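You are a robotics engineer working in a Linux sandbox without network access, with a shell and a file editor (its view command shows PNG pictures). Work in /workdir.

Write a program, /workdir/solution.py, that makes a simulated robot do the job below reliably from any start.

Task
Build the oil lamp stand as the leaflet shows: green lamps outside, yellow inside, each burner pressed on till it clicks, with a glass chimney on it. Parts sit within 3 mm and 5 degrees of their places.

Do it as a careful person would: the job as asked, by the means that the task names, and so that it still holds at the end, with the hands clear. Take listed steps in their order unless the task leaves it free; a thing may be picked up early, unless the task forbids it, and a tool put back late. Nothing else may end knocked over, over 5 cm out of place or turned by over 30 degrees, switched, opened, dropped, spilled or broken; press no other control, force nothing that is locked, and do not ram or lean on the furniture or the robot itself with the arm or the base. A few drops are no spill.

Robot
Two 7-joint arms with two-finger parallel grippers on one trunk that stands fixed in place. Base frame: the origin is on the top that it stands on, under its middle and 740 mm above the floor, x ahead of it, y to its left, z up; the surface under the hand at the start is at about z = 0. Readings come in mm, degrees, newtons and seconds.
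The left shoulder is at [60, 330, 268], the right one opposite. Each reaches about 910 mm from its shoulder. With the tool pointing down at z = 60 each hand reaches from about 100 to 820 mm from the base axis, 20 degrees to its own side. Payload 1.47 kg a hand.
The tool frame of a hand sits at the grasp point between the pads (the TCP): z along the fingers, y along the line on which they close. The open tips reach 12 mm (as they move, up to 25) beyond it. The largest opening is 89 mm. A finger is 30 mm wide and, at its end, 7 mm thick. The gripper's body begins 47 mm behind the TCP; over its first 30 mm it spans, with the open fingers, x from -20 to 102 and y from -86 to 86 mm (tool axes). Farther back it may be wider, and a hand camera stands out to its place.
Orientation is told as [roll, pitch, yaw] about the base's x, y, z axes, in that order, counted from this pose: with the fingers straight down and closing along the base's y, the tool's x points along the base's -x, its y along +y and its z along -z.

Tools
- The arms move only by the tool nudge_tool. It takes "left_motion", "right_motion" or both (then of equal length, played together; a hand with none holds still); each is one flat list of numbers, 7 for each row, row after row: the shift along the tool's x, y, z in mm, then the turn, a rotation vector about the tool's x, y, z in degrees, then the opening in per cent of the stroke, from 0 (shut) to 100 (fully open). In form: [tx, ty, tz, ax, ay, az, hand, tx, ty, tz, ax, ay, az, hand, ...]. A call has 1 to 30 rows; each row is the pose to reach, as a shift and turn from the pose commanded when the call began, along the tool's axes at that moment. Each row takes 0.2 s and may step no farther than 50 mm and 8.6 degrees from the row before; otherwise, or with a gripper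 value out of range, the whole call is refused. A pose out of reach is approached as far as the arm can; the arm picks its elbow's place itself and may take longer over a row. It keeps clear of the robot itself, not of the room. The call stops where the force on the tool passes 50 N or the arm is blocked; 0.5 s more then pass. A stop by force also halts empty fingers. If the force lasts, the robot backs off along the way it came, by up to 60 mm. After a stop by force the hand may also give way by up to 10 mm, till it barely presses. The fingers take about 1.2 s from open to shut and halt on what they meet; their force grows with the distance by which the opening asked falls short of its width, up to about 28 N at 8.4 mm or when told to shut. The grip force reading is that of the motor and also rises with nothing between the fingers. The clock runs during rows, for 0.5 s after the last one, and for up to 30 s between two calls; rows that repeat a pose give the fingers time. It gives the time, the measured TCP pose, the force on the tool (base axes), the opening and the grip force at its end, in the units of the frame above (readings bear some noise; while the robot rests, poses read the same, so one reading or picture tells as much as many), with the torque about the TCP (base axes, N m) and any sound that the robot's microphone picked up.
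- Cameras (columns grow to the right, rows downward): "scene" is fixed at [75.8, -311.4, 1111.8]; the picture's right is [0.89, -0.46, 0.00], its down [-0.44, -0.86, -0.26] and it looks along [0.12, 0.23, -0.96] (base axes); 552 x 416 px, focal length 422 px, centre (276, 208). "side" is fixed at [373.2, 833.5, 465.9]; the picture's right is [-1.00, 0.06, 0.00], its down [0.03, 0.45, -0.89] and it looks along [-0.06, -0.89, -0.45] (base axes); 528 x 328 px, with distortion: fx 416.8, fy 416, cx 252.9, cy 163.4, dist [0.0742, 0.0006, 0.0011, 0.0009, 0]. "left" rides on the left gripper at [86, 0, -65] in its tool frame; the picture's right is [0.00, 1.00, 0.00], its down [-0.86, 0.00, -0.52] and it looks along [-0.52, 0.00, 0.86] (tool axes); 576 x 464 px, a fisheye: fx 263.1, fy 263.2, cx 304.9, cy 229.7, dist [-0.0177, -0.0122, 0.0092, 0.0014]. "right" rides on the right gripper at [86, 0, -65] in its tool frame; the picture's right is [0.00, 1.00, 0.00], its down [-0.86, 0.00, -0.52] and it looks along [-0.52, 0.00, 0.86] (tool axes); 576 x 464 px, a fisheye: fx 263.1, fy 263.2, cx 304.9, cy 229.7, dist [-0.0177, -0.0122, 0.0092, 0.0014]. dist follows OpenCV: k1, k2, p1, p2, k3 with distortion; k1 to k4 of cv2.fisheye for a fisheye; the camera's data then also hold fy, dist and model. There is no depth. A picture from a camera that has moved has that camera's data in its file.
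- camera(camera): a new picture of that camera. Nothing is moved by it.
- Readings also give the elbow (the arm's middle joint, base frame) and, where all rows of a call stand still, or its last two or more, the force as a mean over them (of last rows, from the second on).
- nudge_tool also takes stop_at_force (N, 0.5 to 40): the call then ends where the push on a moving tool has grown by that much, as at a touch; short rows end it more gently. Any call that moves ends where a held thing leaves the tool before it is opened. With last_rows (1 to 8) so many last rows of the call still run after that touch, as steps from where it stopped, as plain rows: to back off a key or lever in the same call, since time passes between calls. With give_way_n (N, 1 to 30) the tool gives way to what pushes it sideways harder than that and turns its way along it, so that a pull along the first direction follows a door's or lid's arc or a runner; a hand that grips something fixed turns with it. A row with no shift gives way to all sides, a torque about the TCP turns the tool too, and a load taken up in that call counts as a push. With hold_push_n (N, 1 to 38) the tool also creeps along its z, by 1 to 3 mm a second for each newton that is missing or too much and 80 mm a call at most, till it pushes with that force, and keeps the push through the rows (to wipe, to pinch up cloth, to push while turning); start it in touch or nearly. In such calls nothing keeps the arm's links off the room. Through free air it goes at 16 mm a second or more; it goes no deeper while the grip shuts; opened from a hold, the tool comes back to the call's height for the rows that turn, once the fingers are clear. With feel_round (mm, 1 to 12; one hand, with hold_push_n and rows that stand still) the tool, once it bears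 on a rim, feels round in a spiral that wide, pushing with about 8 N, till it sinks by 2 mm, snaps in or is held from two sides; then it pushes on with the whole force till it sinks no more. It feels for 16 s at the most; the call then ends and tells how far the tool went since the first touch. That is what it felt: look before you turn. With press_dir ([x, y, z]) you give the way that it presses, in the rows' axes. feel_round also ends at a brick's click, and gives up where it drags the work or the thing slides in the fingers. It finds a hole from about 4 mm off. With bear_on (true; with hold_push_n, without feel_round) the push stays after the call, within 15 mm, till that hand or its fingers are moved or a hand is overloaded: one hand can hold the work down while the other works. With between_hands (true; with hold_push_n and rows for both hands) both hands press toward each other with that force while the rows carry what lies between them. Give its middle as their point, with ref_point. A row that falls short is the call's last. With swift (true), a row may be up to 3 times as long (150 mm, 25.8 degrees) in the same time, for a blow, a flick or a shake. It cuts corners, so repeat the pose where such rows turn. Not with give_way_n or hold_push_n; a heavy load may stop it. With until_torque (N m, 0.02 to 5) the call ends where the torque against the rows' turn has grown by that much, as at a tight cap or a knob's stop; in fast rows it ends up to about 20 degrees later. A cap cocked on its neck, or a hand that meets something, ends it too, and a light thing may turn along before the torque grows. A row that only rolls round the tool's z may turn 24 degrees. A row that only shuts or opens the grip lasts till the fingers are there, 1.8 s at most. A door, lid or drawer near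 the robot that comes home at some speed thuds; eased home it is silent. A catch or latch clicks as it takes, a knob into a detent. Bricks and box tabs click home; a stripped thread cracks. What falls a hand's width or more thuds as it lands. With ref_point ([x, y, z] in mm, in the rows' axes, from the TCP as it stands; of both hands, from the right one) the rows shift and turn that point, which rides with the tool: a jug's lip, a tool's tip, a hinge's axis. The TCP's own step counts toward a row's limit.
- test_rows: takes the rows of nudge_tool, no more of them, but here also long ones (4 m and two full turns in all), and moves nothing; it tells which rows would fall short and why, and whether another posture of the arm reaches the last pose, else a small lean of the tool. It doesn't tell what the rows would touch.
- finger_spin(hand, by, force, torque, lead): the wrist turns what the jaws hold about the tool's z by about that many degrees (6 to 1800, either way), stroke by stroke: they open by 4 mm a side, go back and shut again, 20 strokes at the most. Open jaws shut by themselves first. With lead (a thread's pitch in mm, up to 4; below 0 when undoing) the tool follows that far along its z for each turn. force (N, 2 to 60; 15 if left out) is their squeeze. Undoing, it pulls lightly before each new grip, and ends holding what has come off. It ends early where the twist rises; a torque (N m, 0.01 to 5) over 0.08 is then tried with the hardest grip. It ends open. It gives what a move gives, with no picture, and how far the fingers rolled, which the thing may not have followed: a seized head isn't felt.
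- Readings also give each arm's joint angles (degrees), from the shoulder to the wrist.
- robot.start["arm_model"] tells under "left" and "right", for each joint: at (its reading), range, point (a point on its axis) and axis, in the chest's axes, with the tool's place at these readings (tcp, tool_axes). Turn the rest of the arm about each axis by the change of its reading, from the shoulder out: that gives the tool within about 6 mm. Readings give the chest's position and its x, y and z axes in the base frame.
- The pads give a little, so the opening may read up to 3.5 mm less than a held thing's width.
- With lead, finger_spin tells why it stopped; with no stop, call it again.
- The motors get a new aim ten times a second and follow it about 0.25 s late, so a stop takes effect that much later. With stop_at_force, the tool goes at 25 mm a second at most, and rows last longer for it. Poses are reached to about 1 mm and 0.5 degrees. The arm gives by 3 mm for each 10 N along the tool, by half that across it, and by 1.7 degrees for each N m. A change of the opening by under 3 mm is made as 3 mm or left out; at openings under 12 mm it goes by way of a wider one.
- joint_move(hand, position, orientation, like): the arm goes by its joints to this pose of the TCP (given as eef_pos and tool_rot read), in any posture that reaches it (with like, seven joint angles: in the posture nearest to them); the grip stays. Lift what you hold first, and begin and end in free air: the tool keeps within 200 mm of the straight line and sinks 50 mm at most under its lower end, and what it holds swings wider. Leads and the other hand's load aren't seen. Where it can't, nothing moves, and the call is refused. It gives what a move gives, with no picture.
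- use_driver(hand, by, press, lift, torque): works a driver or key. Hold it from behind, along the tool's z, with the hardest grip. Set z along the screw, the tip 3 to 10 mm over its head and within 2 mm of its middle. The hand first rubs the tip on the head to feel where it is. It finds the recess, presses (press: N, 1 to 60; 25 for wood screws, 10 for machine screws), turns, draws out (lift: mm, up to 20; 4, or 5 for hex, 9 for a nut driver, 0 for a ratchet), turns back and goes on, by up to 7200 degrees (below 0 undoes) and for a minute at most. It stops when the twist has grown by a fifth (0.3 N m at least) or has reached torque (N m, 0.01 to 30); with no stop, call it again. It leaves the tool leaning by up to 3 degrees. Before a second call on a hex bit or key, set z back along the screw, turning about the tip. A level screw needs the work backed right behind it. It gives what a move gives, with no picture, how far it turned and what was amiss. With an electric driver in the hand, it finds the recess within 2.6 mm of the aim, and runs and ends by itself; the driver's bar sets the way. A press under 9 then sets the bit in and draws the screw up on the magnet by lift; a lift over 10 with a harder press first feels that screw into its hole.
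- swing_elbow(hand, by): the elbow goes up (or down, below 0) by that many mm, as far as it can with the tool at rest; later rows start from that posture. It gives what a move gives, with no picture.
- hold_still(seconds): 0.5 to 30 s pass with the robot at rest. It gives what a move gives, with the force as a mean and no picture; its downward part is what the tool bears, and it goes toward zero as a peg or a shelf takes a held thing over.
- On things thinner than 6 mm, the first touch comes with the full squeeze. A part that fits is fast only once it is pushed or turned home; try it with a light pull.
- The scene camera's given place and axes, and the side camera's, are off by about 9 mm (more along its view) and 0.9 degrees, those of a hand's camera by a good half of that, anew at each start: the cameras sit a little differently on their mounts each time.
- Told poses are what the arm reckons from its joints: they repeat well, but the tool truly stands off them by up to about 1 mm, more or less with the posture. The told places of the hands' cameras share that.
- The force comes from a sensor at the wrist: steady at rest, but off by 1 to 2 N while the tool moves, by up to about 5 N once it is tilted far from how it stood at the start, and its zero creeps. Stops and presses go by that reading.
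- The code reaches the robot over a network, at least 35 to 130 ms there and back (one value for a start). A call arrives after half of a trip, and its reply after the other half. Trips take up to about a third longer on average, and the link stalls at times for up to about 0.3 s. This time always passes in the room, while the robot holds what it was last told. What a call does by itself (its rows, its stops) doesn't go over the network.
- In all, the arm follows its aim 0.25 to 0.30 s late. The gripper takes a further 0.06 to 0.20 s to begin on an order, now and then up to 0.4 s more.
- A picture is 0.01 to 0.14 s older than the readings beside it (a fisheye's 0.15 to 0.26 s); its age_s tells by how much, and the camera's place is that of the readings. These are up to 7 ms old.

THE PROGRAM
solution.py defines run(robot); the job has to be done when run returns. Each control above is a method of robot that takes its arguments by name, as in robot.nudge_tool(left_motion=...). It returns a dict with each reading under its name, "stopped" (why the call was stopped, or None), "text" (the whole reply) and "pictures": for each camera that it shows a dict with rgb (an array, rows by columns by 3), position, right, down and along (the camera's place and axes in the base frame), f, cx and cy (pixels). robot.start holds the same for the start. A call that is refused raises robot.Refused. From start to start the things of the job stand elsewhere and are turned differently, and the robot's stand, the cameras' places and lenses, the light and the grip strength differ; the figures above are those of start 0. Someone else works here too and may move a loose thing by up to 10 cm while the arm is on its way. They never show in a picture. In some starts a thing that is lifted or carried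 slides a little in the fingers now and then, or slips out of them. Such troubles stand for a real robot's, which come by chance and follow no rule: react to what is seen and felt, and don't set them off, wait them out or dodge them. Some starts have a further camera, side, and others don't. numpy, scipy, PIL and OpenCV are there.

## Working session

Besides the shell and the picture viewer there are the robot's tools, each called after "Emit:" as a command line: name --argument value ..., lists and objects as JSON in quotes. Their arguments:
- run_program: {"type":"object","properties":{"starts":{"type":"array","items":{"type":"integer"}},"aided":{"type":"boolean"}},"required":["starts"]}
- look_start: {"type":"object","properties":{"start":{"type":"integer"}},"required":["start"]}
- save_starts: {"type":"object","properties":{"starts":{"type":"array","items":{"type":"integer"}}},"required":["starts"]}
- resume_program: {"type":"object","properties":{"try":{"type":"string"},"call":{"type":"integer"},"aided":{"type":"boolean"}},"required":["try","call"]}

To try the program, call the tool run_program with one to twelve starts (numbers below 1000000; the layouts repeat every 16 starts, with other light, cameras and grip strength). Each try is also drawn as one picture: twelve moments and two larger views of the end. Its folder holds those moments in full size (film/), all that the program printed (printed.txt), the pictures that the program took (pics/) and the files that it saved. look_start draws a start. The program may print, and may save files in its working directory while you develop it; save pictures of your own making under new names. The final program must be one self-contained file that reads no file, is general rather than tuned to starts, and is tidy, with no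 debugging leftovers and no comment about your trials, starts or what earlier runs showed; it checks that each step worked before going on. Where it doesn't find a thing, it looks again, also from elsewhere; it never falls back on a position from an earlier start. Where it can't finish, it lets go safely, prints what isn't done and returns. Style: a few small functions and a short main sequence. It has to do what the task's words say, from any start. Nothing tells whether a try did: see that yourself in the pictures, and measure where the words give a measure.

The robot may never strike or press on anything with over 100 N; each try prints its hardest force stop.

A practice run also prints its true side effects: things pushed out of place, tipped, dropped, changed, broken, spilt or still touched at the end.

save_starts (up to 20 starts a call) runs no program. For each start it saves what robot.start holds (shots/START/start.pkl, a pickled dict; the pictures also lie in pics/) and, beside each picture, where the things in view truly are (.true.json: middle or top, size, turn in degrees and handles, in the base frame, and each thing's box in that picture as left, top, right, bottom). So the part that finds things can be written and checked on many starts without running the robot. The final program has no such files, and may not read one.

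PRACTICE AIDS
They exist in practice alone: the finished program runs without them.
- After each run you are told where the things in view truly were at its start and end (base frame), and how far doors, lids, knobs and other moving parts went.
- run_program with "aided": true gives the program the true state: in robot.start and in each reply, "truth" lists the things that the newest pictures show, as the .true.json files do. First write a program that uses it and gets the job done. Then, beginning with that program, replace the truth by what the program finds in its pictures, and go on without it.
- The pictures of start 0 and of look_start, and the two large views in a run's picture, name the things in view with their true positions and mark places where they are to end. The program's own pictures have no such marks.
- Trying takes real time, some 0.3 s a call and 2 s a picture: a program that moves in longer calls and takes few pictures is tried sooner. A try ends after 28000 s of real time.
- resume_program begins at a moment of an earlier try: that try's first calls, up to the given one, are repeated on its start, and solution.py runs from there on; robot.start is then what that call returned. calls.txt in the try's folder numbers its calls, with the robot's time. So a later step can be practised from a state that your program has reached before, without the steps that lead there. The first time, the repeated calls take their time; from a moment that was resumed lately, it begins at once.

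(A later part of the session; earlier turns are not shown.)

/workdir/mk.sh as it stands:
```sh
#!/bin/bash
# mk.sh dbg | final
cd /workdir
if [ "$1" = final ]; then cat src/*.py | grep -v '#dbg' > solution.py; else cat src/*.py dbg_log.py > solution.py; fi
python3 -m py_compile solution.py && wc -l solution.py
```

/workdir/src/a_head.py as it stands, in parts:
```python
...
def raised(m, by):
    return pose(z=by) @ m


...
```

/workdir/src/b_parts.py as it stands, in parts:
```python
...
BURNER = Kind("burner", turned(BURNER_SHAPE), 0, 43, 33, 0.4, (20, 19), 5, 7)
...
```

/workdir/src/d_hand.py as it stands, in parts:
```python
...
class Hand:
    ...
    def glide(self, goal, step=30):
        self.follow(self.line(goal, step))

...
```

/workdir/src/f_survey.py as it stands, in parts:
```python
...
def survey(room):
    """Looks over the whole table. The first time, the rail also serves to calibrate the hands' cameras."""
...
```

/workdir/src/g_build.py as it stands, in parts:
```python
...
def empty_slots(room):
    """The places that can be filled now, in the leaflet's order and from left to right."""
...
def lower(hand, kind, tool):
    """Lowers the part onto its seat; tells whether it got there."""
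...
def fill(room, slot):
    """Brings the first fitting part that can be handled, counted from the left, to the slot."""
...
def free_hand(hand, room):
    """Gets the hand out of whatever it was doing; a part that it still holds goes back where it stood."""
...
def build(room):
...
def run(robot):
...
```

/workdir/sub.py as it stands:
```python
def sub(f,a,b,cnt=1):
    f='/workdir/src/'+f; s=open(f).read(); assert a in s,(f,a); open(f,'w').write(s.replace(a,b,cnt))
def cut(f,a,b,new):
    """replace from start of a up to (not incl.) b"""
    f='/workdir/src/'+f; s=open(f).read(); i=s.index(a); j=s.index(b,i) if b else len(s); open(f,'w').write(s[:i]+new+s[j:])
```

```bash
cd /workdir && cat src/g_build.py; cat dbg_log.py src/dbg_log.py 2>/dev/null
```

```text
# ---------------------------------------------------------------- planning a move

LEANS = (0, 15, -15, 30, -30)


class Slot:
    """A place for a part: on one support, across two, or with none on the bare table."""

    def __init__(self, kind, supports, offset, colour=None):
        self.kind, self.supports, self.offset, self.colour = kind, supports, offset, colour

    def pose(self):
        if not self.supports:
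            return self.offset
        seats = [support.pose @ self.offset for support in self.supports]
        if len(seats) == 1:
            return pose(*seats[0][:3, 3])
        a, b = (seat[:3, 3] for seat in seats)
        return pose(*(a + b) / 2, yaw=np.degrees(np.arctan2(b[1] - a[1], b[0] - a[0])))


def empty_slots(room):
    """The places that can be filled now, in the leaflet's order and from left to right."""
    def built(kind):
        return sorted((thing for thing in room.built if thing.kind is kind), key=lambda thing: -thing.pose[1, 3])

    slots = [Slot(POST, [peg], pose()) for peg in built(PEG)]
    slots += [Slot(RAIL, posts, pose(z=62)) for posts in itertools.combinations(built(POST), 2)]
    slots += [Slot(TANK, [rail], pose(x, 0, 2), "green" if abs(x) > 80 else "yellow")
              for rail in built(RAIL) for x in sorted(HOLES, key=lambda x: -x * rail.pose[1, 0])]
    slots += [Slot(BURNER, [tank], pose(z=52.3)) for tank in built(TANK)]
    slots += [Slot(CHIMNEY, [burner], pose(z=11)) for burner in built(BURNER)]
    return [slot for slot in slots if all(apart(thing.pose, slot.pose()) > 20 for thing in built(slot.kind))]


def grip_pose(kind, place, yaw, lean):
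    """The tool's pose when it holds an upright part at this place."""
    height = kind.tips + 15 * abs(np.sin(np.radians(lean))) + 10 * np.cos(np.radians(lean))
    return pose(*place[:3, 3] + (0, 0, height), 0, lean, yaw) @ DOWN @ pose(z=10 - tip_reach(kind.width))


def way_to_take(hand, kind, tool):
    """From the pose that looks at a loose part down to the grip."""
    return [raised(tool, height) for height in (110, 70, 30, 0)]


def way_to_put(hand, kind, tool):
    """From the pose that looks past the held part at its seat down to the seat."""
    polar = hand.polar_of(tool)
    if kind is RAIL:
        lookout = polar + (0, 0, 150, 90 if polar[3] < 170 else -90, 0)
        return [hand.place_of(lookout), *hand.arc(lookout, polar + (0, 0, 150, 0, 0))[2::3], raised(tool, 60), tool]
    above = raised(tool, kind.height + 25)
    return [pose(*-40 * unit(tool[:2, 0])) @ above, above, raised(tool, 30), tool]


def rated_ways(hand, room, kind, place, lean, way, margin, but):
    """The (cost, poses) of each way to hold a part at this place, the roomiest first."""
    found = []
    for yaw in heading(place) + np.arange(0, 360, 180 if kind.length else 15):
        poses = way(hand, kind, grip_pose(kind, place, yaw, lean))
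        radius, _, _, turn, _ = hand.polar_of(poses[-1])
        if 5 < turn < 335 and all(map(hand.spans, poses)):
            gap = room_for(hand, room, poses, kind.width + 2 * margin, but=but).min()
            if gap > 3:
                found.append((60 / min(gap, 30) + abs(turn - 110) / 200 + radius / 500 + max(radius - 620, 0) / 12, poses))
    return sorted(found, key=lambda rated: rated[0])


def takes(hand, room, thing, lean):
    return rated_ways(hand, room, thing.kind, thing.pose, lean, way_to_take, 10, [thing])


def puts(hand, room, thing, slot, lean):
    return rated_ways(hand, room, thing.kind, slot.pose(), lean, way_to_put, 5, [thing, *slot.supports])


def plans(room, thing, slot):
    """The (hand, lean) with which the thing can be both taken and put in the slot, the easiest first."""
    found = []
    for lean, hand in itertools.product(LEANS, room.hands):
        if len(found) < 2 or abs(lean) / 3 + 5 < min(cost for cost, _ in found):
            take = takes(hand, room, thing, lean)
            put = take and puts(hand, room, thing, slot, lean)
            if put:
                found.append((abs(lean) / 3 + take[0][0] + put[0][0], (hand, lean)))
    print('  plans', ' '.join('%s%d:%.0f' % (h.name[0], l, c) for c, (h, l) in sorted(found, key=lambda r: r[0])[:3]))  #dbg
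    return [plan for _, plan in sorted(found, key=lambda rated: rated[0])]


# ---------------------------------------------------------------- taking and putting

def locate(thing, view, spread, slide):
    """Where a near view shows the thing; it must be about where it is expected."""
    seen = Thing(thing.kind, thing.pose)
    fit([seen], [view], spread, slide)
    print('    see', thing.kind.name, difference(thing.pose, seen.pose).round(1), round(likeness(seen, [view]), 2), TRUE(seen), CALL())  #dbg
    if likeness(seen, [view]) < 0.8 * thing.kind.faintest:
        raise Trouble(f"the {thing.kind.name} is not where it was")
    return seen.pose


def arrive(hand, room, ways):
    """Travels to the start of the first way that the arm can go through; gives the tool's heading at its end."""
    for _, poses in ways[:6]:
        with suppress(NoWay):
            travel(hand, room, hand.polar_of(poses[0]))
            if hand.reaches(poses):
                return heading(poses[-1])
    raise NoWay(f"the {hand.name} hand can't get there")


def seen_in_hand(hand, view, slide):
    """The held part's pose in the tool frame, as a picture shows it."""
    return inv(view.tool) @ locate(Thing(hand.held.kind, view.tool @ hand.grip), view, IN_HAND, slide)


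def take(hand, room, thing, lean):
    kind = thing.kind
    hand.opening = kind.width + 20
    yaw = arrive(hand, room, takes(hand, room, thing, lean))
    hand.jaws(kind.width + 20)
    thing.pose = locate(thing, hand.look(), ON_TABLE, 12)
    if kind.length:
        yaw += wrap(heading(thing.pose) - yaw, 180)
    tool = grip_pose(kind, thing.pose, yaw, lean)
    hand.glide(raised(tool, 70))
    if not hand.play(hand.line(tool, 10) + [tool], stop_at_force=8):
        raise Trouble(f"something is in the way of the {kind.name}")
    hand.jaws(0)
    print('    grip', hand.width, hand.force, CALL())  #dbg
    if abs(hand.width - kind.width) > 4:
        raise Trouble(f"the {kind.name} is not in the {hand.name} hand")
    room.loose.remove(thing)
    hand.held, hand.grip, hand.clicked = thing, inv(hand.pose) @ pose(*thing.pose[:3, 3], yaw=heading(hand.pose)), False
    hand.grip[1, 3] = 0
    hand.first_seen = seen_in_hand(hand, hand.look(), 3)
    hand.glide(raised(tool, 110), 20)


def aim_at(hand, room, slot, yaw):
    """One look tells whether the part has slid in the fingers and where its seat is; gives the tool's pose there."""
    thing, view = hand.held, hand.look()
    now_seen = seen_in_hand(hand, view, 8)
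    print('    slid', difference(hand.first_seen, now_seen).round(1))  #dbg
    if np.linalg.norm(difference(hand.first_seen, now_seen) * (1, 1, 1, 0.4, 0.4, 0.4)) > 1.2:
        hand.grip, hand.first_seen = now_seen @ inv(hand.first_seen) @ hand.grip, now_seen
    view.hide(view.tool @ hand.grip, thing.blocks(), 6)
    for other in room.built:
        if slot.supports and other.pose[2, 3] > slot.supports[0].pose[2, 3] + 1:
            view.hide(other.pose, other.blocks())
    for support in slot.supports:
        support.pose = locate(support, view, ON_STAND, 8)
    place = slot.pose()
    if thing.kind.length:
        yaw += wrap(heading(place) - yaw, 180)
    return pose(*place[:3, 3], yaw=yaw) @ inv(hand.grip)


def press(hand, limit, done):
    """Pushes down in small steps till done() or up to a force, and eases off again.
    The springy arm would tip the stand, so each step also steers against side force and drift."""
    start, rest, steer = hand.pose, hand.force, np.zeros(3)
    slant = 0.4 * unit((hand.shoulder - start[:3, 3]) * (1, 1, 0))
    for _ in range(40):
        force, drift = hand.force - rest, (hand.pose - start)[:3, 3]
        print('     ', (hand.aim - start)[:3, 3].round(1), drift.round(1), force.round(1))  #dbg
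        if done() or force[2] > limit:
            break
        if force[2] > 1:
            steer += (0.2 * force - 0.4 * drift) * (1, 1, 0)
        spring = max(hand.pose[2, 3] - hand.aim[2, 3], 0)
        spring += min(1 + 0.3 * spring, 2.5)
        if not hand.play([pose(*steer + spring * slant + (0, 0, drift[2] - spring)) @ start] * 2):
            break
    hand.play(hand.line(hand.pose, 3))


def lower(hand, kind, tool):
    """Lowers the part onto its seat; tells whether it got there."""
    def seated():
        return hand.pose[2, 3] < tool[2, 3] + 2

    hand.glide(raised(tool, kind.depth + 4), 15)
    hand.play(hand.line(tool, 1.5), stop_at_force=3)
    print('    touch', difference(tool, hand.pose).round(1), hand.force, CALL())  #dbg
    if not seated():
        press(hand, 8, seated)
    return seated()


def let_go(hand, rise):
    hand.jaws(hand.held.kind.width + 10)
    hand.held = None
    hand.glide(raised(hand.aim, rise), 20)


def click(hand, burner):
    """Presses on the burner's rim with both finger tips till it clicks."""
    rim = pose(*burner.pose[:3, 3] + (0, 0, BURNER.rim[1]), yaw=heading(hand.aim)) @ DOWN @ pose(z=-tip_reach(33))
    hand.glide(raised(rim, 20))
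    hand.jaws(33)
    hand.glide(raised(rim, 2), 6)
    press(hand, 40, lambda: hand.clicked)
    hand.opening = BURNER.width + 10
    hand.play(hand.line(raised(hand.aim, 60), 5))
    return hand.clicked


def put(hand, room, slot, lean):
    thing, kind = hand.held, hand.held.kind
    tool = aim_at(hand, room, slot, arrive(hand, room, puts(hand, room, thing, slot, lean)))
    hand.glide(raised(tool, hand.aim[2, 3] - tool[2, 3]))
    if not lower(hand, kind, tool):
        raise Trouble(f"the {kind.name} doesn't go onto its seat")
    thing.pose = pose(*(hand.pose @ hand.grip)[:2, 3], slot.pose()[2, 3], yaw=heading(tool))
    (room.built if slot.supports else room.loose).append(thing)
    let_go(hand, 35 if kind is BURNER else kind.height + 45)
    if kind is BURNER and slot.supports and not click(hand, thing):
        raise Trouble("the burner doesn't click")
    locate(thing, hand.look(), (2, 2, 2, 2, 2, 0.5), 5)


def fill(room, slot):
    """Brings the first fitting part that can be handled, counted from the left, to the slot."""
    parts = [thing for thing in room.loose if thing.kind is slot.kind and thing.colour == slot.colour]
    for thing in sorted(parts, key=lambda thing: -thing.pose[1, 3]):
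        print(thing.kind.name, thing.pose[:2, 3].round(), '->', slot.pose()[:3, 3].round(), CALL(), end='')  #dbg
        for hand, lean in plans(room, thing, slot):
            for other in room.hands:
                if other is not hand:
                    park(other, room)
            try:
                take(hand, room, thing, lean)
            except NoWay:
                if not hand.held:
                    continue
            return put(hand, room, slot, lean)
    raise Trouble(f"no {slot.kind.name} can be brought to its place")


def free_hand(hand, room):
    """Gets the hand out of whatever it was doing; a part that it still holds goes back where it stood."""
    if hand.held and abs(hand.width - hand.held.kind.width) > 4:
        hand.held = None
    if not hand.held:
        hand.jaws(min(hand.width + 10, STROKE))
    hand.play(hand.line(raised(hand.aim, np.clip(260 - hand.aim[2, 3], 0, 100)), 15))
    if hand.held:
        put(hand, room, Slot(hand.held.kind, [], hand.held.pose), 15 * round(hand.polar()[4] / 15))


def build(room):
    for _ in range(4):
        try:
            while empty_slots(room):
                fill(room, empty_slots(room)[0])
            return
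        except Trouble as trouble:
            print(f"Looking again: {trouble}.")
            for hand in room.hands:
                free_hand(hand, room)
            survey(room)


def run(robot):
    hands = [Hand(robot, name) for name in ("left", "right")]
    pictures = robot.start["pictures"]
    room = Room(hands, find_leaflet([View(pictures["scene"])] + [View(pictures[hand.name], hand) for hand in hands]))
    views = survey(room)
    for hand in hands:
        calibrate(hand, room, views)
    build(room)
    for hand in hands:
        park(hand, room)




import pickle as _pickle, traceback as _tb
np.set_printoptions(suppress=True,linewidth=200)
_N={'stand foot':'foot','bamboo rail':'rail','bamboo post':'post','lamp tank':'tank','wick burner':'burner','lamp chimney':'chimney'}
class _Rec:
    def __init__(s, robot): s._r=robot; s.start=robot.start; s.Refused=robot.Refused; s.log=[('start',{},robot.start)]; s.n=0; s.last=dict(robot.start)
    def __getattr__(s, k):
        f=getattr(s._r,k)
        def g(**kw):
            try: rep=f(**kw)
            except s.Refused as e: print('   REFUSED',k,str(e)[:200]); raise
            s.n+=1; s.log.append((k,kw,rep)); s.last.update(rep)
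            if k=='test_rows':
                if 'fall short' in rep['text']: print('   [%d]'%s.n,rep['text'][:200])
            else:
                extra=[l[:160] for l in rep['text'].split('\n') if not l.startswith(('left_','right_','chest','clock','left j','right j','stops so far','taken')) and 'as much as was asked' not in l]
                if extra: print('   [%d]'%s.n,k,extra)
            return rep
        return g
def CALL(): return '[%d t=%.0f]'%(REC.n,REC.last['clock'])
def TRUE(thing):
    T=REC.last.get('truth') or []
    if isinstance(T,dict): T=T.get('things',[])
    c=moved(thing.pose,(0,0,29.5 if thing.kind is FOOT else thing.kind.height/2))
    T=[t for t in T if _N.get(t['name'])==thing.kind.name]
    if not T: return ''
    t=min(T,key=lambda t:np.linalg.norm(c-t['centre'])); return 'err%s tilt %s'%((c-t['centre']).round(1),t.get('tilt'))
_run=run
def run(robot):
    global REC
    REC=r=_Rec(robot)
    try: _run(r)
    except Exception: print(_tb.format_exc()[-700:])
    finally:
        _pickle.dump(r.log,open('log.pkl','wb'))
        for _ in range(30): print(' '*90)
```

```bash
cd /workdir && cat sub.py rep.py seg.sh pr.sh tr.py x.sh xbase.py off.py; ls runs shots | head -80
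```

```text
def sub(f,a,b,cnt=1):
    f='/workdir/src/'+f; s=open(f).read(); assert a in s,(f,a); open(f,'w').write(s.replace(a,b,cnt))
def cut(f,a,b,new):
    """replace from start of a up to (not incl.) b"""
    f='/workdir/src/'+f; s=open(f).read(); i=s.index(a); j=s.index(b,i) if b else len(s); open(f,'w').write(s[:i]+new+s[j:])
"""terse verdict of the last N runs from log.pkl truth / printed.txt"""
import sys,glob,re,pickle,numpy as np
for d in sorted(glob.glob('runs/*'))[-int(sys.argv[1]):]:
    P=[l for l in open(d+'/printed.txt').read().split('\n') if l.strip()]
    steps=[l for l in P if '->' in l]
    print('==',d[5:],len(steps),'moves:',' '.join(re.search(r'(\w+) \[[^\]]*\] ->',l)[1][0]+(l.split('plans')[1].split() or ['NONE'])[0].split(':')[0].replace('l0','L').replace('r0','R') for l in steps))
    for l in P:
        if re.search(r'Looking|Not done|Error|Trouble|NoWay|REFUSED|thud|stopped|out of reach|fall short|left the',l): print('   ',l.strip()[:170])
#!/bin/bash
# seg.sh RUN pattern before after : terse part of the print
grep -v '^ *$' /workdir/runs/$1*/printed.txt | sed -E 's/-0\. /0 /g; s/-0\.\]/0]/g; s/\. / /g; s/\.\]/]/g; s/ +/ /g; s/\[ /[/g; s/ \]/]/g; s/ tilt 0//; s/ t=[0-9]+//' | grep -E -m${5:-9} -B$3 -A$4 -- "$2" | cut -c1-210
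#!/bin/bash
# pr.sh N : terse print of the last N runs
cd /workdir
for d in $(ls -d runs/* | tail -${1:-1}); do echo "== $d"; grep -v '^ *$' $d/printed.txt | sed -E 's/-0\. /0 /g; s/-0\.\]/0]/g; s/\. / /g; s/\.\]/]/g; s/ +/ /g; s/\[ /[/g; s/ \]/]/g; s/ tilt 0//; s/ t=[0-9]+//' | cut -c1-${2:-330}; done
import pickle,sys,glob,numpy as np
L=pickle.load(open(glob.glob(f'runs/{sys.argv[1]}*/log.pkl')[0],'rb')); a,b=int(sys.argv[2]),int(sys.argv[3]); names=sys.argv[4:]
for i in range(a,b+1):
    k,kw,r=L[i]; T=r.get('truth') or []
    hn='left' if 'left_motion' in kw or 'left' in (kw.get('hand'),kw.get('camera')) else 'right'
    print(i,k[:5],len(kw.get(hn+'_motion',[]))//7,r.get('clock'),*[str(r.get(hn+x)).replace(' ','') for x in('_eef_pos','_force','_width')],' '.join('%s%d,%d,%d/%d'%(t['name'].split()[-1][:2],*t['centre'],t['tilt']) for t in T if any(n in t['name'] for n in names) and (t['centre'][2]>60 or 'all' in names)))
#!/bin/bash
cd /workdir; cat src/*.py xbase.py $1 dbg_log.py > solution.py
def mk(robot,name):
    h=Hand.__new__(Hand); h.robot=robot; h.name=name; h.side=1 if name=='left' else -1; h.shoulder=np.array([60,330*h.side,268.]); h.mount=np.zeros(6); h.held=None; h.opening=0; h.clicked=False
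    h.read(robot.hold_still(seconds=0.5)); h.aim=h.pose; h.opening=h.width; return h
def st(h,tag=''):
    r=REC.last; T=[(t['name'][-4:-2],*map(int,t['centre']),t['tilt']) for t in r.get('truth',[]) if t['centre'][2]>60]
    print(tag,h.pose[:3,3].round(1),h.force,' '.join('%s%d,%d,%d/%d'%t for t in T))
def bad(): return 'thud' in REC.last['text'] or 'passed its limit' in REC.last['text']
def along(x,z,yaw,w,y=0): return pose(432,32,0,yaw=96)@pose(x,y,z+tip_reach(w),yaw=yaw)@DOWN
import pickle,glob,sys,time,json
import geo
from mont import mont
exec(''.join(open(f).read() for f in sorted(glob.glob('src/*.py'))))
np.set_printoptions(suppress=True,linewidth=170)
class Rb: pass
def load(run):
    L=pickle.load(open(glob.glob(f'runs/{run}*/log.pkl')[0],'rb')); r=Rb(); r.start=L[0][2]
    H={n:Hand(r,n) for n in('left','right')}; V=[]
    for i,l in enumerate(L):
        if 'left_eef_pos' in l[2]:
            for h in H.values(): h.read(l[2])
        if l[0]=='camera' and l[1]['camera'] in H:
            n=l[1]['camera']; v=View(l[2]['pictures'][n],H[n]); v.i=i; V.append(v)
    return L,list(H.values()),V
def draw(thing,view,scale=3,pad=12):
    s=Sighting(thing,view); uv=s.uv
    lo=np.clip(uv.min(0)-pad,0,[575,463]).astype(int); hi=np.clip(uv.max(0)+pad,0,[575,463]).astype(int)
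    im=cv2.resize(view.picture['rgb'][lo[1]:hi[1],lo[0]:hi[0],::-1],None,fx=scale,fy=scale,interpolation=cv2.INTER_CUBIC)
    for p in (uv-lo+.5)*scale-.5: cv2.circle(im,tuple(np.round(p*16).astype(int)),12,(0,0,255),-1,cv2.LINE_AA,4)
    return im
NAMES={'stand foot':'foot','bamboo rail':'rail','bamboo post':'post','lamp tank':'tank','wick burner':'burner','lamp chimney':'chimney'}
def TRUE(t): return ''
def CALL(): return ''
def leaflet(L,H):
    r=Rb(); r.start=L[0][2]; hs=[Hand(r,n) for n in('left','right')]; P=r.start['pictures']
    return find_leaflet([View(P['scene'])]+[View(P[h.name],h) for h in hs])
def true_room(s):
    st=geo.start(s); r=Rb(); r.start=st; H=[Hand(r,n) for n in('left','right')]
    room=Room(H,leaflet([(0,0,st)],H)); K={k.name:k for k in(FOOT,RAIL,POST,TANK,BURNER,CHIMNEY)}
    for t in geo.things(s):
        th=Thing(K[NAMES[t['name']]],pose(*t['centre'][:2],yaw=t['yaw'] if t['size'][0]>200 else 0))
        if th.kind is FOOT: room.built=[th]+[Thing(PEG,th.pose@pose(x,0,FOOT_TOP)) for x in PEGS]
        else: room.loose.append(th)
    return room
def survey_views(run,hi=76):
    L=pickle.load(open(glob.glob(f'runs/{run}*/log.pkl')[0],'rb')); r=Rb(); r.start=L[0][2]
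    H={n:Hand(r,n) for n in('left','right')}; V=[]
    P=open(glob.glob(f'runs/{run}*/printed.txt')[0]).read()
    for h,m in zip(H.values(),re.findall(r'mount \[([^\]]*)\]',P)): h.mount=np.array(m.split(),float)
    for i,l in enumerate(L[:hi]):
        if 'left_eef_pos' in l[2]:
            for h in H.values(): h.read(l[2])
        if l[0]=='camera' and l[1]['camera'] in H:
            n=l[1]['camera']; v=View(l[2]['pictures'][n],H[n]); v.i=i; V.append(v)
    return L,list(H.values()),V
runs:
002_start1
003_start1
004_start4
005_start4
006_start0
006_start4
007_start16
008_start8
009_start8
010_start8
011_start8
012_start8
013_start8
014_start8
015_start8
016_start8
017_start7
018_start17
018_start18
018_start19
018_start7
019_start18
020_start18
021_start18
022_start18
023_start18
024_start18
025_start18
026_start18
027_start18
027_start19
027_start20
028_start19
028_start20
028_start21
028_start22
029_start18
030_start18

shots:
0
1
10
11
12
13
14
15
2
3
4
5
6
7
8
9
```

View /workdir/start0/pics/000_scene.png

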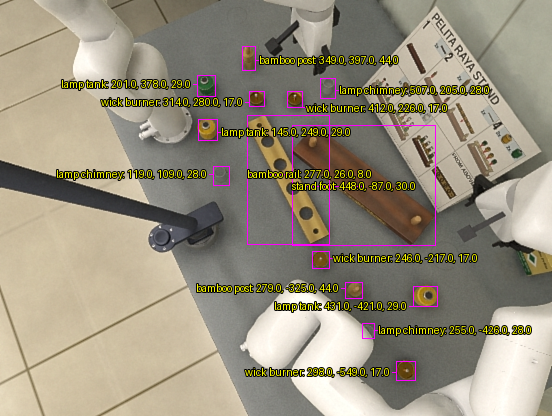

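View /workdir/start0/pics/000_side.png

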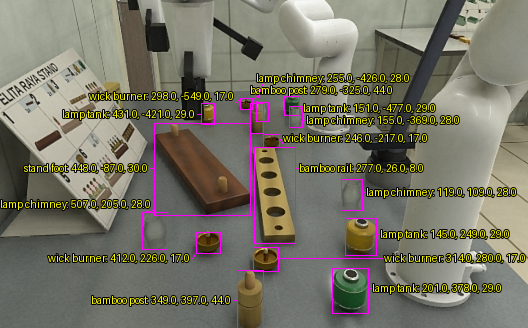

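```bash
cd /workdir && grep -h -B1 'slid' runs/02[78]*/printed.txt | grep -v '^--' | sed -E 's/ +/ /g' | paste - - | awk '{$1=$1};1' | sed -E 's/see //; s/\[[0-9]+ t=[0-9]+\]//' | cut -c1-170 | sort | head -70
```

```text
File "solution.py", line 872, in seen_in_hand return inv(view.tool) @ locate(Thing(hand.held.kind, view.tool @ hand.grip), view, IN_HAND, slide)
burner [ 0. 0.3 -1. 0. 1.9 -0. ] 0.67 err[-0.1 -0.4 -1.5] tilt 0  slid [ 0.6 0. -0.4 0. -0.4 -0. ]
burner [ 0. 0.4 -0.1 -0. -0.4 0. ] 0.55 err[ 0.5 0.4 -0.2] tilt 0  slid [-0.7 0.1 1.3 -0. -1.9 0. ]
burner [ 0. 0.4 -1. 0. 1.7 0. ] 0.69 err[ 0.3 -0.6 -1.2] tilt 0  slid [ 0.5 0. -0.3 0. -0.5 0. ]
burner [ 0.1 0.1 -0.9 -0. 1.3 -0. ] 0.65 err[-0.3 1.1 -1.2] tilt 0  slid [ 0.2 0. -0.1 -0. -0. 0. ]
burner [ 0.1 0.3 -1. 0. 2.1 0. ] 0.66 err[ 0.1 0.6 -1.3] tilt 0  slid [ 0.4 0. -0.3 -0. -0. 0. ]
burner [ 0.1 0.4 -1.1 0. 1.8 0. ] 0.69 err[ 0.3 -0.9 -0.4] tilt 0  slid [ 0.6 0. -0.4 0. -0.4 0. ]
burner [ 0.2 0.3 -1. 0. 1.9 -0. ] 0.66 err[-0.3 -1.2 -0.8] tilt 0  slid [ 0.5 0.1 -0.3 0. -0.2 0. ]
burner [ 0.3 0.3 -0.9 -0. 1. -0. ] 0.58 err[ 0.4 -0.5 -0.7] tilt 0  slid [-0.2 0.1 0.4 0. -0.6 -0. ]
burner [ 0.3 0.3 -1. 0. 1.6 -0. ] 0.66 err[ 0.1 -0.6 -0.7] tilt 0  slid [ 0.1 -0. -1.4 0. 2.8 0. ]
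burner [ 0.5 0.3 -1.1 0. 1.9 -0. ] 0.68 err[ 0.7 -0.7 -1.2] tilt 0  slid [ 0.4 0.1 -0.3 0. -0.3 0. ]
burner [ 0.7 0.3 -1.3 0. 1.7 0. ] 0.67 err[-0.3 -0.5 -0.8] tilt 0  slid [ 0.7 0. -0.5 0. -0.5 0. ]
burner [-0. 0.4 -0.9 0. 1.9 -0. ] 0.66 err[-0.1 -0.9 -1.4] tilt 0  slid [ 0.5 0.1 -0.4 0. -0.4 0. ]
burner [-0.1 0.2 -0.4 0. 1.6 -0. ] 0.55 err[ 0.2 0.4 -0.1] tilt 0  slid [ 0.1 -0.1 -1.2 0. 1.3 -0. ]
burner [-0.1 0.3 -1. 0. 1.7 -0. ] 0.67 err[-0.4 -0.6 -0.8] tilt 0  slid [ 0.3 -0. -1.6 0. 2.6 0. ]
burner [-0.3 0.3 -0.3 -0. 2.1 -0. ] 0.52 err[ 0. 0.6 -0.6] tilt 0  slid [-0.2 -0. 0.2 -0. -0. -0. ]
burner [-0.4 0.1 -0.5 -0. 1.8 -0. ] 0.58 err[-0.2 0.5 -0.1] tilt 0  slid [-0.3 0. 0.2 -0. 0.4 0. ]
burner [-1.1 0.1 1.1 -0. 1.1 0. ] 0.59 err[0.5 0.4 1.5] tilt 0  slid [-0.3 -0. 0.9 -0. -0.6 0. ]
post [ 0. 0.2 0.1 -0. 0.3 0. ] 0.6 err[ 0.1 -0.4 -0.4] tilt 0  slid [-0.1 -0. -0. -0. 0. 0. ]
post [ 0. 0.4 0.3 -0. 0.1 0. ] 0.58 err[ 0.7 0. -0.1] tilt 0  slid [ 0. 0. -0. -0. -0. 0.]
post [ 0.1 0.4 -0.5 -0. 0.1 0. ] 0.59 err[ 0.2 -0.5 -0.4] tilt 0  slid [ 0.1 -0. -0. -0. -0. -0. ]
post [ 0.2 0. 0.7 -0. 0.3 0. ] 0.67 err[ 1.3 -0.1 0.3] tilt 0  slid [ 0.3 -0.1 -0. -0. 0.1 0. ]
post [ 0.2 0.3 0.2 -0. 0.1 0. ] 0.67 err[ 0.1 -0.8 0.4] tilt 0  slid [ 0.1 -0. 0. -0. -0.1 0. ]
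post [ 0.5 0.2 0.2 -0. 0.2 0. ] 0.62 err[ 0. 0. -0.5] tilt 0  slid [-0. -0. -0. 0. 0. 0.]
post [-0. 0. 0.2 0. 0.1 0. ] 0.65 err[ 0.1 -0.1 0.4] tilt 0  slid [ 0. 0. 0. 0. -0. 0.]
post [-0.1 0.4 0.1 -0. 0.3 0. ] 0.68 err[ 0.8 -0.7 -0.1] tilt 0  slid [ 0.1 -0. 0. -0. -0. -0. ]
post [-0.2 0.2 0.4 -0. 0. 0. ] 0.66 err[-0.1 -0.1 0.4] tilt 0  slid [ 0.2 -0. -0.1 -0. -0. 0. ]
post [-0.2 0.4 0.1 -0. 0.3 0. ] 0.61 err[ 0.3 -0.1 0.4] tilt 0  slid [-0.1 -0. -0. -0. 0. 0. ]
post [-0.3 0.2 0.4 -0. 0.2 0. ] 0.63 err[ 0.5 -0.1 -0. ] tilt 0  slid [ 0.2 0. -0.1 0. -0. 0. ]
post [-0.5 0.1 0.3 -0. 0. 0. ] 0.63 err[ 0.2 -0.2 -0.2] tilt 0  slid [ 0.1 0. 0.2 0. -0.2 -0. ]
post [-0.5 0.3 0.2 -0. 0.1 0. ] 0.61 err[-0.1 -0. 0.5] tilt 0  slid [ 0. 0. 0.1 -0. -0.1 -0. ]
post [0. 0.2 0.2 0. 0.1 0. ] 0.64 err[ 0. -0.6 0. ] tilt 0  slid [ 0.1 -0. -0. 0. -0. 0. ]
rail [ 0. 0.3 0.2 -0. 0.1 0. ] 0.9 err[-0.2 0.5 0.7] tilt 0  slid [ 0.1 -0. -0. 0. -0. -0. ]
rail [ 0.1 0.3 0.2 0. -0.1 -0. ] 0.84 err[-0.5 -1.3 0.5] tilt 0  slid [ 0.2 -0. -0.1 0. 0. 0. ]
rail [ 0.2 0.1 0.3 0. -0.1 0. ] 0.85 err[0.1 0.3 0.3] tilt 0  slid [ 0.1 -0. -0. 0. -0. 0. ]
rail [ 0.3 0.1 0.5 0. 0. -0.1] 0.9 err[-0.2 0.3 0.6] tilt 0  slid [ 0.1 0. -0.1 -0. 0. 0. ]
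rail [ 0.3 0.3 0.7 -0. 0. 0.1] 0.9 err[-0.4 -0.6 0.4] tilt 0  slid [ 0.1 -0. -0. -0. -0. -0. ]
rail [ 0.6 0.1 0.3 -0. -0.1 -0. ] 0.86 err[ 0.1 -0.3 0.5] tilt 0  slid [ 0.1 -0. 0. 0. -0. -0. ]
rail [-0.8 0.2 0.9 -0. 0.1 0.1] 0.92 err[-0. -0.6 0.1] tilt 0  slid [-0. -0. -0. -0. -0. -0.]
tank [ 0.1 0.1 1.6 0. -1.7 -0. ] 0.71 err[0. 1. 1.2] tilt 0  slid [ 0.4 -0.1 0.1 0. -1.1 -0. ]
tank [ 0.1 0.4 1.4 -0. -1.4 -0. ] 0.67 err[ 0.5 -0.1 1. ] tilt 1  slid [ 0.2 -0. -0.3 0. 0.4 0. ]
tank [ 0.1 0.5 0.7 -0. -0.8 0. ] 0.66 err[0.7 0.3 0.7] tilt 0  slid [ 0.1 0. 0.2 -0. -0.4 0. ]
tank [ 0.1 0.5 1. -0. -0.9 -0. ] 0.66 err[-0.1 0.4 1.5] tilt 0  slid [ 0.3 0.1 0.7 -0. -1.1 -0. ]
tank [ 0.2 0.4 1.3 -0. -1. -0. ] 0.67 err[0.6 0.6 1.3] tilt 0  slid [ 0. -0. 0.5 -0. -0.6 -0. ]
tank [ 0.4 0.2 0.7 0. -0.9 0. ] 0.72 err[0.7 0.1 0.7] tilt 0  slid [ 0.5 -0. -0.6 0. 0.4 0. ]
tank [ 0.4 0.2 1.2 -0. -1.7 -0. ] 0.69 err[0.1 0.3 0.9] tilt 0  slid [ 0.2 -0.1 0.3 0. -1.3 -0. ]
tank [ 0.4 0.2 1.9 0. -2. -0. ] 0.71 err[ 0.6 -0.8 2. ] tilt 0  slid [-0.1 0. 1.1 -0. -1.7 -0. ]
tank [ 0.4 0.3 1.8 0. -1.9 -0. ] 0.73 err[ 1. -0.5 1.2] tilt 1  slid [ 0.5 -0. -0.3 0. -0.2 -0. ]
tank [ 0.5 0.2 1.1 -0. -1.8 -0. ] 0.68 err[-0.4 0.6 1. ] tilt 0  slid [ 0.2 -0.1 -0.1 0. -0.5 -0. ]
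tank [ 0.7 0.1 0.2 -0. -0.2 -0. ] 0.72 err[ 0.5 0.4 -0.3] tilt 0  slid [ 0.3 -0.1 -0.7 0. 0.4 -0. ]
tank [ 0.7 0.5 0.6 -0. -0.8 0. ] 0.67 err[ 0.4 -0.4 1.2] tilt 1  slid [ 0.3 0. 0.1 -0. -0.5 -0. ]
tank [ 0.8 0.1 0.2 -0. -0.7 -0. ] 0.76 err[0.1 0.9 0.5] tilt 0  slid [ 0.2 -0. -0.3 -0. 0.1 -0. ]
tank [ 0.8 0.3 0.8 -0. -1.2 -0. ] 0.71 err[ 0.9 -0.5 0.6] tilt 0  slid [ 0.3 -0.1 -0.2 -0. -0.2 -0. ]
tank [ 0.9 0.1 1. 0. -0.9 0. ] 0.67 err[-0.2 0.1 0.7] tilt 0  slid [ 0.8 0.1 -0.5 0. 0.1 0. ]
tank [ 0.9 0.2 0.2 -0. -0.8 0. ] 0.74 err[-0.2 1. 0.5] tilt 0  slid [ 0.5 -0. -0.5 -0. 0.1 0. ]
tank [ 0.9 0.2 0.5 -0. -1. 0. ] 0.69 err[ 0.8 -0.5 0.8] tilt 0  slid [ 0.9 0. -0.5 -0. -0.4 0. ]
tank [ 0.9 0.3 0.9 -0. -1.2 -0. ] 0.7 err[-0. -0.1 0.5] tilt 0  slid [ 0.5 -0.1 -0.2 -0. -0.2 0. ]
tank [ 1. 0.1 0.1 -0. -1.5 -0. ] 0.74 err[ 0.6 -1.1 0.4] tilt 0  slid [ 0. -0.1 -0.4 0. 0.1 0. ]
tank [ 1.5 0.2 -0.8 -0. -1.3 0. ] 0.65 err[-0.8 0.9 0.6] tilt 0  slid [ 1. -0.1 -0.9 -0. -1.9 0. ]
tank [ 1.7 0.2 0.8 -0. -1.3 -0. ] 0.75 err[0.7 1.6 0.4] tilt 0  slid [-0.7 0. 0.1 0. 0.6 0. ]
tank [-0.1 0.4 1.2 -0. -2. -0. ] 0.67 err[ 0.4 -0.2 1.4] tilt 0  slid [ 0.5 0. -0.3 0. -0.2 0. ]
tank [-0.2 0.4 0.9 -0. -0.7 -0. ] 0.66 err[ 0.5 -0.5 0. ] tilt 0  slid [ 0.4 0.1 -0. 0. -0.4 -0. ]
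```

```bash
cd /workdir && python3 - <<'E'
from sub import *
sub('g_build.py','(1, 1, 1, 0.4, 0.4, 0.4)) > 1.2','(1, 1, 0.5, 0.3, 0.3, 0.3)) > 1.5')
sub('g_build.py','''    hand.glide(raised(tool, hand.aim[2, 3] - tool[2, 3]))
    if not lower(hand, kind, tool):''','''    hand.glide(raised(tool, hand.aim[2, 3] - tool[2, 3]))
    if not lower(hand, kind, raised(tool, 2.5 * (kind is BURNER and bool(slot.supports)))):''')
cut('g_build.py','def build(room):','def run(','''def build(room):
    for attempt in range(6):
        try:
            if attempt:
                for hand in room.hands:
                    free_hand(hand, room)
                survey(room)
            while empty_slots(room):
                fill(room, empty_slots(room)[0])
            return
        except Trouble as trouble:
            print(f"Looking again: {trouble}.")
            if 'thud' in str([r['text'] for _, _, r in REC.log]): return  #dbg


''')
E
./mk.sh dbg
```

```text
1073 solution.py
```

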